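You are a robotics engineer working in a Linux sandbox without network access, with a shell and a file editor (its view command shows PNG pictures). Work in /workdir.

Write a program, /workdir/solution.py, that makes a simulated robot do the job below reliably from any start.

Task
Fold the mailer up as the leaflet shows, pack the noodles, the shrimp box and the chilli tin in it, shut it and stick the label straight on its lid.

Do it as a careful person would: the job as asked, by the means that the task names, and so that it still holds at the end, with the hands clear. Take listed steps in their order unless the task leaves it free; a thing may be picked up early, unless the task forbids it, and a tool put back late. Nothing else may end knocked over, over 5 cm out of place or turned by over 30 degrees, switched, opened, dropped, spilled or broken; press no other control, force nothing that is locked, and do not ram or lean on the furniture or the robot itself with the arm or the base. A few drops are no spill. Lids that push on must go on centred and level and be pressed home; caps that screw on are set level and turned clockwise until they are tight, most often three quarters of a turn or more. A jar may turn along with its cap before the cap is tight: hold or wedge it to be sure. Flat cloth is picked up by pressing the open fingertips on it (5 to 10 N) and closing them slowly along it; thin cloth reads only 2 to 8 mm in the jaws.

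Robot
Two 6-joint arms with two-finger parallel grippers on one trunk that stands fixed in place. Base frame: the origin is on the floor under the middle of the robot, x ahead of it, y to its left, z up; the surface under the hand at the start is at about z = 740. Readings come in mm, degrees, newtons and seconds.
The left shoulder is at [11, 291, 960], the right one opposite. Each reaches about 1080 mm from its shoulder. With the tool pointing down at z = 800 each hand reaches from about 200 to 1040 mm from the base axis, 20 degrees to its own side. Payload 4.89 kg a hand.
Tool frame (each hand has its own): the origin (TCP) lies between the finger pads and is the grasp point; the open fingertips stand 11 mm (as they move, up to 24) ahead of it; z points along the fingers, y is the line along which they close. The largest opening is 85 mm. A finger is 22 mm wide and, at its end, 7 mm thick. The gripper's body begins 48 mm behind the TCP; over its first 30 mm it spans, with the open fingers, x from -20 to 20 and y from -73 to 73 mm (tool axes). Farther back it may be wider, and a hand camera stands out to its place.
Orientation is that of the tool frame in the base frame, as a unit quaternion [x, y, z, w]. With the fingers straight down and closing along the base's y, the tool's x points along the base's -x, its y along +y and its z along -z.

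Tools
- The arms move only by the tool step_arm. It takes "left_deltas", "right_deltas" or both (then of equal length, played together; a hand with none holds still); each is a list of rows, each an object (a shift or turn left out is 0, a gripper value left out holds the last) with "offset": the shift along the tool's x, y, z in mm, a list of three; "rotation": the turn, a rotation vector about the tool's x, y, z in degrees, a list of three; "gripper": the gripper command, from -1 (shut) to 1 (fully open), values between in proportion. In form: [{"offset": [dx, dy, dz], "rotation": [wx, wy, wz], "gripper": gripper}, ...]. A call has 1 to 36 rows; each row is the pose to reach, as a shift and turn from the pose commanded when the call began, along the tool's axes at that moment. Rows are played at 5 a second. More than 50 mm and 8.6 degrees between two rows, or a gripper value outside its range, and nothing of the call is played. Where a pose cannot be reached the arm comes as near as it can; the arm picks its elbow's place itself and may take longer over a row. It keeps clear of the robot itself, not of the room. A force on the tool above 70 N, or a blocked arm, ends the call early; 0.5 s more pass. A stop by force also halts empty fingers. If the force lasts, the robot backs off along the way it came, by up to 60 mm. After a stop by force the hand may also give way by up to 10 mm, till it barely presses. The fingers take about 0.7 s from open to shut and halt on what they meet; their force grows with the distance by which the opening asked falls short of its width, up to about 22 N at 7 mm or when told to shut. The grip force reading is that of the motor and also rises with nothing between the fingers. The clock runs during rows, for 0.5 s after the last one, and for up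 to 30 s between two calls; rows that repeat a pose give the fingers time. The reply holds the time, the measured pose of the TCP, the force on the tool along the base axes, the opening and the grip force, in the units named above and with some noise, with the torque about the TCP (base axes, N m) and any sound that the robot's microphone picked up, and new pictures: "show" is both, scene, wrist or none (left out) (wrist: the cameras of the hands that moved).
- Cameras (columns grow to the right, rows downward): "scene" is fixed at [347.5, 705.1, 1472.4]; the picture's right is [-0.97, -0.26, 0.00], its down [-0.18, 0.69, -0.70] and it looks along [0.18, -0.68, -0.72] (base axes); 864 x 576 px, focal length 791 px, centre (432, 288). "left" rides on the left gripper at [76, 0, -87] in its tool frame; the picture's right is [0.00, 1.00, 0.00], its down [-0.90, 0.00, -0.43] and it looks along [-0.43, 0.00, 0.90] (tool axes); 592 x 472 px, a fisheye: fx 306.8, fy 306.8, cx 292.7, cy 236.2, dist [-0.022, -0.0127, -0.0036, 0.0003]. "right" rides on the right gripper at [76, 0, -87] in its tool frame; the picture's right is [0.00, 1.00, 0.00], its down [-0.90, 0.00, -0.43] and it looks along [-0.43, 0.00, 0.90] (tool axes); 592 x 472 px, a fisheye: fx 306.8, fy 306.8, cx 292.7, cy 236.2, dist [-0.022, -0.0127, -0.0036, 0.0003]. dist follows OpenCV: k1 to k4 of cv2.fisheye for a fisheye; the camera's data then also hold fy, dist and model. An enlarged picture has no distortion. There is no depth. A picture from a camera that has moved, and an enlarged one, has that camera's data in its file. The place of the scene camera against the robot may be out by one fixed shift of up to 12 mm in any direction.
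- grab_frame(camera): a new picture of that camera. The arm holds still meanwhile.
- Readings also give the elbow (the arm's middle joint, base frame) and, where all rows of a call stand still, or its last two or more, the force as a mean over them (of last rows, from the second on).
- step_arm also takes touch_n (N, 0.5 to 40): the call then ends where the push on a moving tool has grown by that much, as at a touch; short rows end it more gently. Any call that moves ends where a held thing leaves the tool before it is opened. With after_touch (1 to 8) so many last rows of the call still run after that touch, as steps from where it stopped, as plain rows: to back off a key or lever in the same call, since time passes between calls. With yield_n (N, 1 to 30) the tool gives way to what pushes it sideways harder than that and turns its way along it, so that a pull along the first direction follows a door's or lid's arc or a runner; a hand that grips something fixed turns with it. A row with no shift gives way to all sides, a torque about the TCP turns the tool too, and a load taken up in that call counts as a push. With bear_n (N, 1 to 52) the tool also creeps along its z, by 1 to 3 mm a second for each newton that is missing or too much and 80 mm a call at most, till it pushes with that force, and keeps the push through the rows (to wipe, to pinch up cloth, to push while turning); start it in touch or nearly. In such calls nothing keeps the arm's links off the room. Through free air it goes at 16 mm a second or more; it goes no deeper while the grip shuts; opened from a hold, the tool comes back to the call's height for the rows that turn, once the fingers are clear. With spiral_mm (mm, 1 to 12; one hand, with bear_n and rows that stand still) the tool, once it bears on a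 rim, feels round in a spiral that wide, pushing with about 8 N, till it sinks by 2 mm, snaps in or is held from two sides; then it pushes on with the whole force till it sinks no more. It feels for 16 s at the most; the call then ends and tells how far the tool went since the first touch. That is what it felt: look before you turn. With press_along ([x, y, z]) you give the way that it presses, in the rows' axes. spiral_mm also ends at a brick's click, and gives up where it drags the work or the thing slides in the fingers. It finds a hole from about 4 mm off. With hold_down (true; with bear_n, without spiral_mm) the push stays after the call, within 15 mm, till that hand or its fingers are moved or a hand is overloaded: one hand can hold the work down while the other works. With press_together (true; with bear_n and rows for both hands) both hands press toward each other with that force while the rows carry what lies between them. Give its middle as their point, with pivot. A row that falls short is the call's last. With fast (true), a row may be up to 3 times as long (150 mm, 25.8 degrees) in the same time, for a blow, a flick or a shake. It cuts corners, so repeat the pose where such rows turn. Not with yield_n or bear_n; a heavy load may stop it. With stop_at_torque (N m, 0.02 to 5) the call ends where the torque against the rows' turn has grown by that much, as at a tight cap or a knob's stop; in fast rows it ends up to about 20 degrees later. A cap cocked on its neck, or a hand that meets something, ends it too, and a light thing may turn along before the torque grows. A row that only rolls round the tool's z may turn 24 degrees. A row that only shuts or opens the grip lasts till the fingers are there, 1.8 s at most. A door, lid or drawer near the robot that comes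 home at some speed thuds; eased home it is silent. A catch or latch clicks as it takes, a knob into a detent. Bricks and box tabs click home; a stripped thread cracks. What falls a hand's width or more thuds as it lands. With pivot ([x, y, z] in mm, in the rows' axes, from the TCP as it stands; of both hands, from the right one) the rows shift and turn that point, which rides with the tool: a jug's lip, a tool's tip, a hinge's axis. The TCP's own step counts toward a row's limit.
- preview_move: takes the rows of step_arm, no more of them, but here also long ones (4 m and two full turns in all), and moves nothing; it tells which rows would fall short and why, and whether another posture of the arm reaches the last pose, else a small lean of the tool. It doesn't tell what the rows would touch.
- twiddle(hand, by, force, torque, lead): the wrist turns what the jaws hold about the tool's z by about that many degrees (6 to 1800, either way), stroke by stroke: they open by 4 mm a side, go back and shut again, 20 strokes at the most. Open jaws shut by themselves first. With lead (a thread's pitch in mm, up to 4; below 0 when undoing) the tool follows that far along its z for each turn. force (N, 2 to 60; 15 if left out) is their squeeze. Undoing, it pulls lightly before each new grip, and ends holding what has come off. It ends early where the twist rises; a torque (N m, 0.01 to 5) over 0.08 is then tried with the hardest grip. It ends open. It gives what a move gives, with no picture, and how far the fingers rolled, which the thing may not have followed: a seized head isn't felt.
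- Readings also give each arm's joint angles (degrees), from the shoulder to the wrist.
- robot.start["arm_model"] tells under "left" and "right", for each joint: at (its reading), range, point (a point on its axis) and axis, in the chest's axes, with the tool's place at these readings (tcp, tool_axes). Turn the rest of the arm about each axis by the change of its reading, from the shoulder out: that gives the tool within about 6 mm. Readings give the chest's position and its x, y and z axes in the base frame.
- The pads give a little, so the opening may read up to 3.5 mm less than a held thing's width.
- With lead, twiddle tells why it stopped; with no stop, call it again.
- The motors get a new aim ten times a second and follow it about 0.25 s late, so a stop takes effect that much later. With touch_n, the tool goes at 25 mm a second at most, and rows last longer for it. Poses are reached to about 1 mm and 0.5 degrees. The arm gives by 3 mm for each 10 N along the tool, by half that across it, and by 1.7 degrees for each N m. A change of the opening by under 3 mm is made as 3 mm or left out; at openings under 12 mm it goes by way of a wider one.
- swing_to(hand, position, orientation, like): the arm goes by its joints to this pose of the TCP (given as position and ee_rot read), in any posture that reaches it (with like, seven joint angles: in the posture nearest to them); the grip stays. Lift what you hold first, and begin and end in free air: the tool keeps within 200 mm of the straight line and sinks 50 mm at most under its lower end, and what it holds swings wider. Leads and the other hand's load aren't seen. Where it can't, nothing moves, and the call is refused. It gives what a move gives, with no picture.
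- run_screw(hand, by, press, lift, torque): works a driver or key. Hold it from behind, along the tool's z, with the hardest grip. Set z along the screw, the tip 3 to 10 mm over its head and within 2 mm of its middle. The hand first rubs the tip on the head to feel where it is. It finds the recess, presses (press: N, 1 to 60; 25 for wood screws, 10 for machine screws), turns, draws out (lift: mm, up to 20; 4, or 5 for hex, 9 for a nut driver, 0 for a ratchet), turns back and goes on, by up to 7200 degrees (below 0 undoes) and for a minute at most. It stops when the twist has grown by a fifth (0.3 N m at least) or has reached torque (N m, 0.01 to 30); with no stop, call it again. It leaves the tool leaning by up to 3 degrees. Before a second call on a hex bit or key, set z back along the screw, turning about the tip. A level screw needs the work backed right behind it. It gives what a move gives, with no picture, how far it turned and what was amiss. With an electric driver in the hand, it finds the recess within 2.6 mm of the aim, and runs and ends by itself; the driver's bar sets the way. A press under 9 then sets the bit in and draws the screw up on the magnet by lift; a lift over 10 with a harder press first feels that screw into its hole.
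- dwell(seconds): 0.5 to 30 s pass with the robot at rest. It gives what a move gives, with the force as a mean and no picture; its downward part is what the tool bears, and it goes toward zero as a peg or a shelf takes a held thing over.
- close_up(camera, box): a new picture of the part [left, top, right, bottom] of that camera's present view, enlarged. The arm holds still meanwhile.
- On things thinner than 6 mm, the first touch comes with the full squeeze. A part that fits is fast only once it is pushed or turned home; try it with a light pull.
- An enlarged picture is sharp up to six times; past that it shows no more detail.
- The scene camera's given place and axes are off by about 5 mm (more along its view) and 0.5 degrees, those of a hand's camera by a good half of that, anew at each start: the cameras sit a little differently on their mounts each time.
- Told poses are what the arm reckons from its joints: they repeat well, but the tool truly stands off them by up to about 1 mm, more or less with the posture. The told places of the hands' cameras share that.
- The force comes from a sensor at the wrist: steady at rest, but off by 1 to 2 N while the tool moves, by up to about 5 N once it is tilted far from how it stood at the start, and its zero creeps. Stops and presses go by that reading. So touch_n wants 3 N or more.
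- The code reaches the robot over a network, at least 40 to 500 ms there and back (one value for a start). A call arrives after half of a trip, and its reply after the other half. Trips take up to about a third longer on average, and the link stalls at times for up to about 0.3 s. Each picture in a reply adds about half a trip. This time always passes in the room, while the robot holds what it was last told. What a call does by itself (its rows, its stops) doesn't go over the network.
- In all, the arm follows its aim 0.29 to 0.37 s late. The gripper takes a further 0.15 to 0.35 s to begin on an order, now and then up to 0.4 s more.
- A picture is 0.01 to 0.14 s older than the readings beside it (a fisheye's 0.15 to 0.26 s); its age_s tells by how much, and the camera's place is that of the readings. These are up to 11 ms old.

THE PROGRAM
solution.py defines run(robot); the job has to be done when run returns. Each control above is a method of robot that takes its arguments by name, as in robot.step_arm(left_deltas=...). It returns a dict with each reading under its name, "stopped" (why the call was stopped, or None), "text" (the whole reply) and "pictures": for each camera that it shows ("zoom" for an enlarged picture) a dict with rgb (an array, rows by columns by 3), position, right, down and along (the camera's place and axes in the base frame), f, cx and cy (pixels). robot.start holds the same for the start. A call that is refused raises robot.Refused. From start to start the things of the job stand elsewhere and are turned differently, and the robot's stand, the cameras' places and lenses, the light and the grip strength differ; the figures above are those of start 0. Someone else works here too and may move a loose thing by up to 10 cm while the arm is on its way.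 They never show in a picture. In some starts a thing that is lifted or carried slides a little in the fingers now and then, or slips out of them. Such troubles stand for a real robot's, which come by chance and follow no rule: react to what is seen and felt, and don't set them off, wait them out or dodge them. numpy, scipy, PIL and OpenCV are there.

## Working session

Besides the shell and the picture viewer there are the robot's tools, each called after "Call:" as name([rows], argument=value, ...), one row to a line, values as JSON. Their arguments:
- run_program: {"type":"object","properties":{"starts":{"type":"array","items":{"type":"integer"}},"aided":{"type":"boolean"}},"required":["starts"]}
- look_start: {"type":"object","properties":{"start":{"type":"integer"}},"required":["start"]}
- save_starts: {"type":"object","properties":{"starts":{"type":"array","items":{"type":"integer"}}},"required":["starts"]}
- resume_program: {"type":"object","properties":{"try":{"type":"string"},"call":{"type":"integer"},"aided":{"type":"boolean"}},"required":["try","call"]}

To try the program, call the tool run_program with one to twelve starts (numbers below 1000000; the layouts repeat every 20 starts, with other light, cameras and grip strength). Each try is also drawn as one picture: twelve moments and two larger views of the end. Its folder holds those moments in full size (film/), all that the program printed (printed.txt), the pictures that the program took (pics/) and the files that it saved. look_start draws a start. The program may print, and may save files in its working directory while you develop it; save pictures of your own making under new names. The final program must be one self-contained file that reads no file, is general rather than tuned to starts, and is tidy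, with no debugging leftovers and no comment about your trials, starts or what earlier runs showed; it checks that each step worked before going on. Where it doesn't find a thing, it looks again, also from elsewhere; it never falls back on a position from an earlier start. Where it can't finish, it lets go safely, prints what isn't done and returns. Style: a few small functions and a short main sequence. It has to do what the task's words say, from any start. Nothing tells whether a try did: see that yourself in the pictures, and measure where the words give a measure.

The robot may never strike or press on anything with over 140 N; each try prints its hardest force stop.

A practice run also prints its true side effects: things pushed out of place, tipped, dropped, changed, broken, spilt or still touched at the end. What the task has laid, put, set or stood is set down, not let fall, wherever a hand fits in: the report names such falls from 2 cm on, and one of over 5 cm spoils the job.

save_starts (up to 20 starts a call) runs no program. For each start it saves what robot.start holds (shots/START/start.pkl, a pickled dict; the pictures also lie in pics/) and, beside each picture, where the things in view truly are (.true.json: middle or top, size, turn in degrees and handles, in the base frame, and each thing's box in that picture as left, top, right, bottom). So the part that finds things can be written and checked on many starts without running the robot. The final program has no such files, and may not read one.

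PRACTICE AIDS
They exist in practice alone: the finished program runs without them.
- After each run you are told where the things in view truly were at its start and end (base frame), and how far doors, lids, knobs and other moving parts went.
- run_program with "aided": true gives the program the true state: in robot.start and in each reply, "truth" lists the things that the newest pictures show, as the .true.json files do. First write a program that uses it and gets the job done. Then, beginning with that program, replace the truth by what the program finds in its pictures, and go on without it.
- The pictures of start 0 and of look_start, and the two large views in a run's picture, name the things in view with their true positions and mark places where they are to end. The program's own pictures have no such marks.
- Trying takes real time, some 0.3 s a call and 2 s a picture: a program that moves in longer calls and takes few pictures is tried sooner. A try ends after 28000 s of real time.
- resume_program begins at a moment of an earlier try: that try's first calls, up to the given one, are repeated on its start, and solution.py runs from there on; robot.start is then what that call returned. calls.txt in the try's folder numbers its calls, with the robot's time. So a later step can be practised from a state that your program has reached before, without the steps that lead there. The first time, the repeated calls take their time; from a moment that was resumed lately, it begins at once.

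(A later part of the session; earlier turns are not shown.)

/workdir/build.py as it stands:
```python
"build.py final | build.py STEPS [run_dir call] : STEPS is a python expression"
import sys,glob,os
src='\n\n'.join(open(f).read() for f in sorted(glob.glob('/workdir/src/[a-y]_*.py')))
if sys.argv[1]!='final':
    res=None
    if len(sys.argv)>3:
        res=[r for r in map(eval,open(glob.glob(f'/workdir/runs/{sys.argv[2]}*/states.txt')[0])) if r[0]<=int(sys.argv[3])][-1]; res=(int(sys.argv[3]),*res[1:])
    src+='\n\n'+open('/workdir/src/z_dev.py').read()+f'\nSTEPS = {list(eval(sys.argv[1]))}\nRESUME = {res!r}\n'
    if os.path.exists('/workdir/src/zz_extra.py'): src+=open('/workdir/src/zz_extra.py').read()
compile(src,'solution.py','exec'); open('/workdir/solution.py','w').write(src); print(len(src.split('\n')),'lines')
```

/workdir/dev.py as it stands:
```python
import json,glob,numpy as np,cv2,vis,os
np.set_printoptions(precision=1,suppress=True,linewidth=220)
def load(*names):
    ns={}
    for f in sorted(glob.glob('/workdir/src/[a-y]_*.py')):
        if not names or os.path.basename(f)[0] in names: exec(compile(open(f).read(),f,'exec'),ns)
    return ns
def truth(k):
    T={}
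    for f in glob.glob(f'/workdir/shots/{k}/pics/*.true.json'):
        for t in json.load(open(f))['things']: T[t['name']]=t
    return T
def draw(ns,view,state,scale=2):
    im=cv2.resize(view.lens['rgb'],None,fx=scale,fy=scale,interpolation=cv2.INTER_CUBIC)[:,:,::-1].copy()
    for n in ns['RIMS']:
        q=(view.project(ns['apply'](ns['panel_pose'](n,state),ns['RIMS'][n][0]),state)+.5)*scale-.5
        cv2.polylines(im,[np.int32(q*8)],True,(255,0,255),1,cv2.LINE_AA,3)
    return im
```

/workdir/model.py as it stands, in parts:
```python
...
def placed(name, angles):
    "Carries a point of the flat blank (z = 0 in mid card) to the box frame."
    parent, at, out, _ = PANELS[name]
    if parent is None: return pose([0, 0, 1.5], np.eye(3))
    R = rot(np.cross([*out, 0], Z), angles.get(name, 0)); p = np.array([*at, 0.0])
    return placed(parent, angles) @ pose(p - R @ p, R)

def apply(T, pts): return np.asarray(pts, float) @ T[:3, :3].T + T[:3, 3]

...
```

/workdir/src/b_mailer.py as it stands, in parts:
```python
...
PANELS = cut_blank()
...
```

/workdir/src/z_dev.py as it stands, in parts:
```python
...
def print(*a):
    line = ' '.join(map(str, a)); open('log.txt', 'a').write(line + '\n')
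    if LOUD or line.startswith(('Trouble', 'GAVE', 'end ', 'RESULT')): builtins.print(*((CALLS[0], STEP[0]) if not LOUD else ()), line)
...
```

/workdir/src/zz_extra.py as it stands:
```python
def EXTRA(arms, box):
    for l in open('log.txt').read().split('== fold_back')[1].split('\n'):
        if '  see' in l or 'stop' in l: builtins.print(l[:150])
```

Call:
run_program(starts=[84,21,11,17], aided=true)

```text
start 84: the program ran to its end; ended at 203 s after 86 calls; force stops 0; side effects: none; picture: runs/104_start84/film.png
truly, at the start (base frame, mm): mailer middle [413.0, 53.0, 741.0], turned -96.0 degrees; noodles middle [555.0, -297.0, 758.0], turned -94.0 degrees; mailer inside top [417.0, 53.0, 743.0], turned -96.0 degrees; shrimp box middle [468.0, -282.0, 758.0], turned -99.0 degrees; chilli tin middle [380.0, -278.0, 758.0], turned -96.0 degrees; label middle [549.0, 434.0, 815.0], turned -58.0 degrees; mailer left back ear middle [522.0, 164.0, 741.0], turned to 0.0 degrees (shut 90.0, open 0.0); mailer left wall top middle [432.0, 227.0, 741.0], turned to 0.0 degrees (shut 90.0, open 0.0); mailer left outer wall middle [428.0, 187.0, 741.0], turned to 0.0 degrees (shut 90.0, open 0.0); mailer left inner wall middle [436.0, 266.0, 741.0], turned to 0.0 degrees (shut 90.0, open 0.0); mailer left lid wing middle [619.0, 145.0, 741.0], turned to 0.0 degrees (shut 90.0, open 0.0); goods board middle [468.0, -287.0, 745.0], turned -96.0 degrees; mailer back wall middle [510.0, 42.0, 741.0], turned to -0.0 degrees (shut 90.0, open 0.0); mailer left front ear middle [330.0, 186.0, 741.0], turned to -0.0 degrees (shut 90.0, open 0.0); mailer lid middle [606.0, 32.0, 741.0], turned to -0.0 degrees (shut 90.0, open 0.0); label feeder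 middle [580.0, 453.0, 777.0], turned -58.0 degrees
truly, at the end (base frame, mm): mailer middle [473.0, 92.0, 742.0], turned -92.0 degrees; noodles middle [555.0, -297.0, 758.0], turned -94.0 degrees; mailer inside top [477.0, 92.0, 743.0], turned -92.0 degrees; shrimp box middle [468.0, -282.0, 758.0], turned -99.0 degrees; chilli tin middle [380.0, -278.0, 758.0], turned -96.0 degrees; label middle [549.0, 434.0, 815.0], turned -58.0 degrees; mailer tuck flap middle [543.0, 90.0, 967.0], turned to 0.9 degrees (shut 90.0, open 0.0); mailer right lid wing middle [535.0, -25.0, 874.0], turned to 0.1 degrees (shut 90.0, open 0.0); mailer left lid wing middle [544.0, 204.0, 874.0], turned to 0.1 degrees (shut 90.0, open 0.0); mailer lid middle [540.0, 90.0, 874.0], turned to 0.3 degrees (shut 90.0, open 0.0); mailer right back ear middle [541.0, -31.0, 776.0], turned to -20.8 degrees (shut 90.0, open 0.0); mailer left back ear middle [550.0, 210.0, 776.0], turned to -20.8 degrees (shut 90.0, open 0.0); mailer left front ear middle [395.0, 213.0, 774.0], turned to -33.9 degrees (shut 90.0, open 0.0); mailer right front ear middle [386.0, -23.0, 774.0], turned to -33.9 degrees (shut 90.0, open 0.0); mailer right wall top middle [466.0, -83.0, 742.0], turned to -0.1 degrees (shut 90.0, open 0.0); mailer left wall top middle [479.0, 267.0, 742.0], turned to 0.1 degrees (shut 90.0, open 0.0)
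truly, parts that move: mailer left back ear turns from 90 (shut) to 0 (open) degrees: 0 at the start, -47.2 to 0 on the way, -20.8 at the end; mailer left wall top turns from 90 (shut) to 0 (open) degrees: 0 at the start, 0 to 0.1 on the way, 0.1 at the end; mailer left outer wall turns from 90 (shut) to 0 (open) degrees: 0 at the start, 0 to 0.1 on the way, 0 at the end; mailer left inner wall turns from 90 (shut) to 0 (open) degrees: 0 at the start, 0 to 0 on the way, -0 at the end; mailer left lid wing turns from 90 (shut) to 0 (open) degrees: 0 at the start, 0 to 0.1 on the way, 0.1 at the end; mailer back wall turns from 90 (shut) to 0 (open) degrees: -0 at the start, -0 to 153.5 on the way, 87.4 at the end; mailer left front ear turns from 90 (shut) to 0 (open) degrees: -0 at the start, -70.3 to -0 on the way, -33.9 at the end; mailer lid turns from 90 (shut) to 0 (open) degrees: -0 at the start, -4.8 to 9.3 on the way, 0.3 at the end
  see 39 [392.7  94.8   0.5] err [ 0.7  1.8 -0.5] mf 0.000/1 0.2s
  see 55 [469.4  94.8   0.5] err [-1.6  0.8  0.5] mf 0.000/1 0.5s tip=12/? BW=12/? FW=85/85.2
  see 57 [469.2  94.9   0.5] err [-1.8  0.9  0.5] mf 0.000/1 0.2s
  see 61 [469.5  94.7   0.5] err [0.5 0.7 0.5] mf 0.001/1 0.2s BW=12/12.6
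    stop 66 stopped in row 3 (right hand): the held thing left the tool; the commanded pose is now the measured 
  see 69 [473.9  93.   -2.2] err [ 0.9  1.  -0.2] mf 0.011/1 0.5s tip=0/? BW=38/?
  see 71 [473.6  93.4  -2.2] err [ 0.6  1.4 -0.2] mf 0.010/1 0.2s
  see 75 [473.7  93.2  -2.2] err [ 0.7  1.2 -0.2] mf 0.010/1 0.2s BW=38/37.2
  see 86 [473.   93.3  -2.1] err [ 0.   1.3 -0.1] mf 0.000/1 0.5s BW=88/? FW=81/? LBE=-21/-20.8 RBE=-22/-20.8
86 fold_back(470,) end call 86 t 202.2

start 21: the program ran to its end; ended at 210 s after 86 calls; force stops 0; side effects: none; picture: runs/104_start21/film.png
truly, at the start (base frame, mm): mailer middle [505.0, 12.0, 741.0], turned -70.0 degrees; noodles middle [692.0, -309.0, 758.0], turned -64.0 degrees; mailer inside top [509.0, 13.0, 743.0], turned -70.0 degrees; shrimp box middle [610.0, -341.0, 758.0], turned -69.0 degrees; chilli tin middle [532.0, -381.0, 758.0], turned -66.0 degrees; label middle [640.0, 369.0, 815.0], turned -105.0 degrees; goods board middle [612.0, -345.0, 745.0], turned -66.0 degrees; mailer right inner wall middle [580.0, -189.0, 741.0], turned to 0.0 degrees (shut 90.0, open 0.0); mailer right wall top middle [566.0, -152.0, 741.0], turned to 0.0 degrees (shut 90.0, open 0.0); mailer right front ear middle [457.0, -137.0, 741.0], turned to -0.0 degrees (shut 90.0, open 0.0); mailer right outer wall middle [552.0, -115.0, 741.0], turned to 0.0 degrees (shut 90.0, open 0.0); mailer left back ear middle [553.0, 160.0, 741.0], turned to 0.0 degrees (shut 90.0, open 0.0); mailer left outer wall middle [458.0, 138.0, 741.0], turned to 0.0 degrees (shut 90.0, open 0.0); mailer left wall top middle [444.0, 175.0, 741.0], turned to 0.0 degrees (shut 90.0, open 0.0); mailer left inner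 wall middle [430.0, 212.0, 741.0], turned to 0.0 degrees (shut 90.0, open 0.0); mailer left lid wing middle [647.0, 187.0, 741.0], turned to 0.0 degrees (shut 90.0, open 0.0)
truly, at the end (base frame, mm): mailer middle [502.0, 53.0, 741.0], turned -92.0 degrees; noodles middle [692.0, -309.0, 758.0], turned -64.0 degrees; mailer inside top [506.0, 53.0, 743.0], turned -92.0 degrees; shrimp box middle [610.0, -341.0, 758.0], turned -69.0 degrees; chilli tin middle [532.0, -381.0, 758.0], turned -66.0 degrees; label middle [640.0, 369.0, 815.0], turned -105.0 degrees; mailer tuck flap middle [569.0, 51.0, 967.0], turned to 0.9 degrees (shut 90.0, open 0.0); mailer right lid wing middle [565.0, -63.0, 875.0], turned to 0.0 degrees (shut 90.0, open 0.0); mailer left lid wing middle [571.0, 166.0, 875.0], turned to 0.2 degrees (shut 90.0, open 0.0); mailer lid middle [568.0, 51.0, 874.0], turned to 0.4 degrees (shut 90.0, open 0.0); mailer right back ear middle [572.0, -69.0, 776.0], turned to -21.9 degrees (shut 90.0, open 0.0); mailer left back ear middle [579.0, 172.0, 776.0], turned to -21.9 degrees (shut 90.0, open 0.0); mailer left front ear middle [424.0, 173.0, 774.0], turned to -32.6 degrees (shut 90.0, open 0.0); mailer right front ear middle [417.0, -63.0, 774.0], turned to -32.6 degrees (shut 90.0, open 0.0); mailer right wall top middle [498.0, -122.0, 742.0], turned to -0.1 degrees (shut 90.0, open 0.0); mailer left wall top middle [507.0, 228.0, 742.0], turned to 0.1 degrees (shut 90.0, open 0.0)
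truly, parts that move: mailer right inner wall turns from 90 (shut) to 0 (open) degrees: 0 at the start, 0 to 0.2 on the way, 0.2 at the end; mailer right wall top turns from 90 (shut) to 0 (open) degrees: 0 at the start, -0.2 to 0.1 on the way, -0.1 at the end; mailer right front ear turns from 90 (shut) to 0 (open) degrees: -0 at the start, -68.2 to -0 on the way, -32.6 at the end; mailer right outer wall turns from 90 (shut) to 0 (open) degrees: 0 at the start, 0 to 0 on the way, -0 at the end; mailer left back ear turns from 90 (shut) to 0 (open) degrees: 0 at the start, -49.3 to 0.1 on the way, -21.9 at the end; mailer left outer wall turns from 90 (shut) to 0 (open) degrees: 0 at the start, 0 to 0.2 on the way, 0 at the end; mailer left wall top turns from 90 (shut) to 0 (open) degrees: 0 at the start, 0 to 0.1 on the way, 0.1 at the end; mailer left inner wall turns from 90 (shut) to 0 (open) degrees: 0 at the start, 0 to 0 on the way, -0 at the end
  see 39 [493.9  55.1   1.5] err [-1.1  1.1 -0.5] mf 0.000/1 0.2s
  see 55 [498.9  55.4   1.2] err [-3.1  1.4  0.2] mf 0.000/1 0.5s tip=14/? BW=14/? FW=82/82.5
  see 57 [498.9  55.5   1.1] err [-3.1  1.5  0.1] mf 0.000/1 0.2s
  see 61 [498.9  55.5   1.1] err [-1.1  1.5  0.1] mf 0.000/1 0.2s BW=13/13.3
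    stop 66 stopped in row 3 (right hand): the held thing left the tool; the commanded pose is now the measured 
  see 69 [503.3  53.8  -1.9] err [-0.7  0.8  0.1] mf 0.000/1 0.5s tip=1/? BW=39/?
  see 71 [503.3  54.   -1.9] err [-0.7  1.   0.1] mf 0.000/1 0.2s
  see 75 [503.6  53.9  -1.9] err [-0.4  0.9  0.1] mf 0.000/1 0.2s BW=38/37.6
  see 86 [501.8  53.8  -1.6] err [-0.2  0.8  0.4] mf 0.000/1 0.4s BW=88/? FW=80/? LBE=-23/-21.9 RBE=-22/-21.9
86 fold_back(np.int64(502),) end call 86 t 209.3

start 11: the program ran to its end; ended at 195 s after 82 calls; force stops 0; side effects: none; picture: runs/104_start11/film.png
truly, at the start (base frame, mm): mailer middle [585.0, 96.0, 741.0], turned -91.0 degrees; noodles middle [747.0, -294.0, 758.0], turned -85.0 degrees; mailer inside top [589.0, 96.0, 743.0], turned -91.0 degrees; shrimp box middle [659.0, -294.0, 758.0], turned -90.0 degrees; chilli tin middle [572.0, -304.0, 758.0], turned -87.0 degrees; label middle [664.0, 494.0, 815.0], turned -110.0 degrees; mailer left outer wall middle [587.0, 231.0, 741.0], turned to 0.0 degrees (shut 90.0, open 0.0); mailer left wall top middle [588.0, 271.0, 741.0], turned to 0.0 degrees (shut 90.0, open 0.0); mailer left front ear middle [490.0, 220.0, 741.0], turned to 0.0 degrees (shut 90.0, open 0.0); goods board middle [659.0, -299.0, 745.0], turned -87.0 degrees; mailer left inner wall middle [588.0, 310.0, 741.0], turned to 0.0 degrees (shut 90.0, open 0.0); mailer left back ear middle [684.0, 217.0, 741.0], turned to 0.0 degrees (shut 90.0, open 0.0); mailer front wall middle [487.0, 97.0, 741.0], turned to 0.0 degrees (shut 90.0, open 0.0); mailer back wall middle [683.0, 94.0, 741.0], turned to -0.0 degrees (shut 90.0, open 0.0); mailer left lid wing middle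 [781.0, 207.0, 741.0], turned to 0.0 degrees (shut 90.0, open 0.0); mailer right inner wall middle [581.0, -118.0, 741.0], turned to 0.0 degrees (shut 90.0, open 0.0)
truly, at the end (base frame, mm): mailer middle [606.0, 78.0, 741.0], turned -93.0 degrees; noodles middle [747.0, -294.0, 758.0], turned -85.0 degrees; mailer inside top [610.0, 78.0, 743.0], turned -93.0 degrees; shrimp box middle [659.0, -294.0, 758.0], turned -90.0 degrees; chilli tin middle [572.0, -304.0, 758.0], turned -87.0 degrees; label middle [664.0, 494.0, 815.0], turned -110.0 degrees; mailer tuck flap middle [678.0, 74.0, 967.0], turned to 1.0 degrees (shut 90.0, open 0.0); mailer right lid wing middle [668.0, -40.0, 874.0], turned to 0.0 degrees (shut 90.0, open 0.0); mailer left lid wing middle [680.0, 188.0, 874.0], turned to 0.2 degrees (shut 90.0, open 0.0); mailer lid middle [674.0, 74.0, 874.0], turned to 0.2 degrees (shut 90.0, open 0.0); mailer right back ear middle [672.0, -47.0, 776.0], turned to -19.9 degrees (shut 90.0, open 0.0); mailer left back ear middle [685.0, 195.0, 776.0], turned to -19.9 degrees (shut 90.0, open 0.0); mailer left front ear middle [531.0, 200.0, 774.0], turned to -33.0 degrees (shut 90.0, open 0.0); mailer right front ear middle [517.0, -35.0, 774.0], turned to -33.0 degrees (shut 90.0, open 0.0); mailer right wall top middle [596.0, -97.0, 742.0], turned to -0.1 degrees (shut 90.0, open 0.0); mailer left wall top middle [616.0, 253.0, 742.0], turned to 0.1 degrees (shut 90.0, open 0.0)
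truly, parts that move: mailer left outer wall turns from 90 (shut) to 0 (open) degrees: 0 at the start, 0 to 0.1 on the way, -0 at the end; mailer left wall top turns from 90 (shut) to 0 (open) degrees: 0 at the start, 0 to 0.1 on the way, 0.1 at the end; mailer left front ear turns from 90 (shut) to 0 (open) degrees: 0 at the start, -68.7 to 0 on the way, -33 at the end; mailer left inner wall turns from 90 (shut) to 0 (open) degrees: 0 at the start, 0 to 0 on the way, -0 at the end; mailer left back ear turns from 90 (shut) to 0 (open) degrees: 0 at the start, -45.5 to 0.1 on the way, -19.9 at the end; mailer front wall turns from 90 (shut) to 0 (open) degrees: 0 at the start, 0 to 158.5 on the way, 80.6 at the end; mailer back wall turns from 90 (shut) to 0 (open) degrees: -0 at the start, -0 to 153.1 on the way, 87.1 at the end; mailer left lid wing turns from 90 (shut) to 0 (open) degrees: 0 at the start, 0 to 0.2 on the way, 0.2 at the end
  see 36 [594.5  80.    0.4] err [ 0.5  0.  -0.6] mf 0.000/1 0.2s
  see 52 [602.1  79.1   0. ] err [-0.9  0.1  0. ] mf 0.000/1 0.5s tip=14/? BW=14/? FW=83/83.4
  see 54 [602.3  78.8   0.1] err [-0.7 -0.2  0.1] mf 0.000/1 0.2s
  see 58 [602.4  78.5   0.1] err [ 0.4 -0.5  0.1] mf 0.000/1 0.2s BW=13/13.2
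  see 65 [608.5  77.5  -3.8] err [ 0.5 -0.5  0.2] mf 0.000/1 0.6s tip=0/? BW=41/?
  see 67 [608.8  77.4  -3.7] err [ 0.8 -0.6  0.3] mf 0.000/1 0.2s
  see 71 [608.8  77.2  -3.7] err [ 0.8 -0.8  0.3] mf 0.000/1 0.2s BW=41/40.1
  see 82 [607.2  77.8  -3.4] err [ 1.2 -0.2 -0.4] mf 0.000/1 0.4s BW=87/? FW=81/? LBE=-21/-19.9 RBE=-21/-19.9
82 fold_back(np.int64(604),) end call 82 t 194.5

start 17: the program ran to its end; ended at 235 s after 86 calls; force stops 0; side effects: none; picture: runs/104_start17/film.png
truly, at the start (base frame, mm): mailer middle [415.0, 64.0, 741.0], turned -91.0 degrees; noodles middle [382.0, -327.0, 758.0], turned 88.0 degrees; mailer inside top [419.0, 64.0, 743.0], turned -91.0 degrees; shrimp box middle [469.0, -339.0, 758.0], turned 83.0 degrees; chilli tin middle [558.0, -341.0, 758.0], turned 86.0 degrees; label middle [458.0, 400.0, 815.0], turned -91.0 degrees; mailer left lid wing middle [611.0, 175.0, 741.0], turned to 0.0 degrees (shut 90.0, open 0.0); mailer left back ear middle [514.0, 185.0, 741.0], turned to 0.0 degrees (shut 90.0, open 0.0); mailer lid middle [610.0, 61.0, 741.0], turned to -0.0 degrees (shut 90.0, open 0.0); mailer tuck flap middle [702.0, 60.0, 741.0], turned to -0.0 degrees (shut 90.0, open 0.0); label feeder middle [495.0, 399.0, 777.0], turned -91.0 degrees; mailer back wall middle [513.0, 62.0, 741.0], turned to -0.0 degrees (shut 90.0, open 0.0); mailer left wall top middle [418.0, 239.0, 741.0], turned to 0.0 degrees (shut 90.0, open 0.0); mailer left outer wall middle [417.0, 199.0, 741.0], turned to 0.0 degrees (shut 90.0, open 0.0); mailer left inner wall middle [418.0, 278.0, 741.0], turned to 0.0 degrees (shut 90.0, open 0.0); mailer right lid wing middle [608.0, -53.0, 741.0], turned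 to 0.0 degrees (shut 90.0, open 0.0)
truly, at the end (base frame, mm): mailer middle [473.0, 43.0, 742.0], turned -93.0 degrees; noodles middle [382.0, -327.0, 758.0], turned 88.0 degrees; mailer inside top [477.0, 43.0, 743.0], turned -93.0 degrees; shrimp box middle [469.0, -339.0, 758.0], turned 83.0 degrees; chilli tin middle [558.0, -341.0, 758.0], turned 86.0 degrees; label middle [458.0, 400.0, 815.0], turned -91.0 degrees; mailer tuck flap middle [540.0, 40.0, 967.0], turned to 0.9 degrees (shut 90.0, open 0.0); mailer right lid wing middle [533.0, -74.0, 875.0], turned to 0.0 degrees (shut 90.0, open 0.0); mailer left lid wing middle [544.0, 154.0, 875.0], turned to 0.1 degrees (shut 90.0, open 0.0); mailer lid middle [538.0, 40.0, 874.0], turned to 0.3 degrees (shut 90.0, open 0.0); mailer right back ear middle [540.0, -81.0, 776.0], turned to -21.1 degrees (shut 90.0, open 0.0); mailer left back ear middle [552.0, 160.0, 776.0], turned to -21.1 degrees (shut 90.0, open 0.0); mailer left front ear middle [396.0, 165.0, 774.0], turned to -35.2 degrees (shut 90.0, open 0.0); mailer right front ear middle [385.0, -70.0, 774.0], turned to -35.3 degrees (shut 90.0, open 0.0); mailer right wall top middle [465.0, -131.0, 742.0], turned to -0.1 degrees (shut 90.0, open 0.0); mailer right outer wall middle [467.0, -92.0, 742.0], turned to 0.0 degrees (shut 90.0, open 0.0)
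truly, parts that move: mailer left lid wing turns from 90 (shut) to 0 (open) degrees: 0 at the start, 0 to 0.1 on the way, 0.1 at the end; mailer left back ear turns from 90 (shut) to 0 (open) degrees: 0 at the start, -46.9 to 0 on the way, -21.1 at the end; mailer lid turns from 90 (shut) to 0 (open) degrees: -0 at the start, -4.8 to 9.2 on the way, 0.3 at the end; mailer tuck flap turns from 90 (shut) to 0 (open) degrees: -0 at the start, -0 to 2.1 on the way, 0.9 at the end; mailer back wall turns from 90 (shut) to 0 (open) degrees: -0 at the start, -0 to 153.4 on the way, 88.3 at the end; mailer left wall top turns from 90 (shut) to 0 (open) degrees: 0 at the start, 0 to 0.1 on the way, 0.1 at the end; mailer left outer wall turns from 90 (shut) to 0 (open) degrees: 0 at the start, 0 to 0.2 on the way, 0 at the end; mailer left inner wall turns from 90 (shut) to 0 (open) degrees: 0 at the start, 0 to 0 on the way, -0 at the end
  see 39 [396.2  44.2   0.5] err [2.2 0.2 0.5] mf 0.000/1 0.2s
  see 55 [470.4  43.7   0.7] err [ 0.4 -1.3  0.7] mf 0.000/1 0.6s tip=13/? BW=13/? FW=88/87.6
  see 57 [470.9  42.9   0.8] err [ 0.9 -2.1  0.8] mf 0.000/1 0.2s
  see 61 [470.6  43.2   0.7] err [ 1.6 -1.8  0.7] mf 0.025/15 5.6s BW=11/12.3
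    stop 66 stopped in row 3 (right hand): the held thing left the tool; the commanded pose is now the measured 
  see 69 [476.3  42.4  -2.7] err [ 2.3 -0.6  0.3] mf 0.005/1 0.5s tip=-0/? BW=38/?
  see 71 [476.6  42.1  -2.6] err [ 2.6 -0.9  0.4] mf 0.008/1 0.2s
  see 75 [476.7  42.2  -2.5] err [ 2.7 -0.8  0.5] mf 0.008/1 0.2s BW=39/38.4
  see 86 [475.5  42.3  -2.5] err [ 2.5 -0.7  0.5] mf 0.000/1 0.5s BW=89/? FW=81/? LBE=-22/-21.1 RBE=-21/-21.1
86 fold_back(470,) end call 86 t 233.6
```

```bash
cd /workdir
cat > tmp/bal.py <<'E'
import glob
exec('\n'.join(open(f).read() for f in sorted(glob.glob('/workdir/src/[ab]_*.py'))))
for bw in (20,25,28,30,33,36,40):
    st={'back wall':bw,'front wall':83,'left front ear':-34,'right front ear':-34}
    M=A=0
    for n,p in PANELS.items():
        m=cv2.moments(np.float32(p[3])); c=apply(placed(n,st),[m['m10']/m['m00'],m['m01']/m['m00'],0]); A+=m['m00']; M+=m['m00']*c[0]
    print(bw, round(M/A,1))
E
python tmp/bal.py; ls runs/104_start17/pics | grep png | tr '\n' ' '
```

```text
20 64.5
25 62.8
28 61.6
30 60.8
33 59.4
36 57.9
40 55.7
000_left.png 000_right.png 000_scene.png 002_left.png 003_right.png 006_left.png 007_right.png 011_left.png 012_right.png 023_left.png 024_right.png 027_left.png 028_right.png 032_right.png 048_left.png 049_right.png 052_right.png 072_left.png 073_right.png 076_left.png 081_left.png 091_left.png 092_right.png 094_left.png 099_left.png 112_left.png 113_right.png 
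```

```bash
cd /workdir && rm src/zz_extra.py && python tmp/mkprev2.py 'range(20)' '[1]' '[(0,0)]' && awk 'length>120{print FILENAME": "FNR}' src/[a-y]*.py
```

```text
(no output)
```

Call:
run_program(starts=[0], aided=true)

```text
start 0: the program ran to its end; ended at 57 s after 181 calls; force stops 0; side effects: none; picture: runs/105_start0/film.png
truly, at the start (base frame, mm): mailer middle [443.0, -2.0, 741.0], turned -93.0 degrees; noodles middle [568.0, -365.0, 758.0], turned -83.0 degrees; mailer inside top [447.0, -2.0, 743.0], turned -93.0 degrees; shrimp box middle [480.0, -368.0, 758.0], turned -88.0 degrees; chilli tin middle [393.0, -381.0, 758.0], turned -85.0 degrees; label middle [519.0, 289.0, 815.0], turned -57.0 degrees; mailer left lid wing middle [644.0, 101.0, 741.0], turned to 0.0 degrees (shut 90.0, open 0.0); mailer lid middle [637.0, -14.0, 741.0], turned to -0.0 degrees (shut 90.0, open 0.0); mailer tuck flap middle [730.0, -19.0, 741.0], turned to -0.0 degrees (shut 90.0, open 0.0); mailer left back ear middle [547.0, 115.0, 741.0], turned to 0.0 degrees (shut 90.0, open 0.0); mailer back wall middle [541.0, -8.0, 741.0], turned to -0.0 degrees (shut 90.0, open 0.0); mailer right lid wing middle [630.0, -128.0, 741.0], turned to 0.0 degrees (shut 90.0, open 0.0); goods board middle [480.0, -373.0, 745.0], turned -85.0 degrees; mailer right back ear middle [532.0, -130.0, 741.0], turned to 0.0 degrees (shut 90.0, open 0.0); mailer left outer wall middle [451.0, 133.0, 741.0], turned to 0.0 degrees (shut 90.0, open 0.0); mailer left wall top middle [453.0, 172.0, 741.0], turned to 0.0 degrees (shut 90.0, open 0.0)
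truly, at the end (base frame, mm): mailer middle [443.0, -2.0, 741.0], turned -93.0 degrees; noodles middle [568.0, -365.0, 758.0], turned -83.0 degrees; mailer inside top [447.0, -2.0, 743.0], turned -93.0 degrees; shrimp box middle [480.0, -368.0, 758.0], turned -88.0 degrees; chilli tin middle [393.0, -381.0, 758.0], turned -85.0 degrees; label middle [519.0, 289.0, 815.0], turned -57.0 degrees; label feeder middle [549.0, 310.0, 777.0], turned -57.0 degrees; mailer left inner wall middle [456.0, 212.0, 741.0], turned to 0.0 degrees (shut 90.0, open 0.0); mailer left wall top middle [453.0, 172.0, 741.0], turned to 0.0 degrees (shut 90.0, open 0.0); mailer right inner wall middle [430.0, -216.0, 741.0], turned to 0.0 degrees (shut 90.0, open 0.0); mailer right wall top middle [433.0, -177.0, 741.0], turned to 0.0 degrees (shut 90.0, open 0.0); mailer left outer wall middle [451.0, 133.0, 741.0], turned to 0.0 degrees (shut 90.0, open 0.0); mailer right outer wall middle [435.0, -137.0, 741.0], turned to 0.0 degrees (shut 90.0, open 0.0); mailer right back ear middle [532.0, -130.0, 741.0], turned to 0.0 degrees (shut 90.0, open 0.0); mailer left back ear middle [547.0, 115.0, 741.0], turned to 0.0 degrees (shut 90.0, open 0.0); mailer left front ear middle [354.0, 126.0, 741.0], turned to -0.0 degrees (shut 90.0, open 0.0)
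truly, parts that move: mailer left lid wing turns from 90 (shut) to 0 (open) degrees: 0 at the start, 0 to 0 on the way, 0 at the end; mailer lid turns from 90 (shut) to 0 (open) degrees: -0 at the start, -0 to -0 on the way, -0 at the end; mailer tuck flap turns from 90 (shut) to 0 (open) degrees: -0 at the start, -0 to -0 on the way, -0 at the end; mailer left back ear turns from 90 (shut) to 0 (open) degrees: 0 at the start, 0 to 0 on the way, 0 at the end; mailer back wall turns from 90 (shut) to 0 (open) degrees: -0 at the start, -0 to -0 on the way, -0 at the end; mailer right lid wing turns from 90 (shut) to 0 (open) degrees: 0 at the start, 0 to 0 on the way, 0 at the end; mailer right back ear turns from 90 (shut) to 0 (open) degrees: 0 at the start, 0 to 0 on the way, 0 at the end; mailer left outer wall turns from 90 (shut) to 0 (open) degrees: 0 at the start, 0 to 0 on the way, 0 at the end
```

```bash
cd /workdir && python build.py 'range(14)' && cp -r src tmp/src_106
```

```text
1460 lines
```

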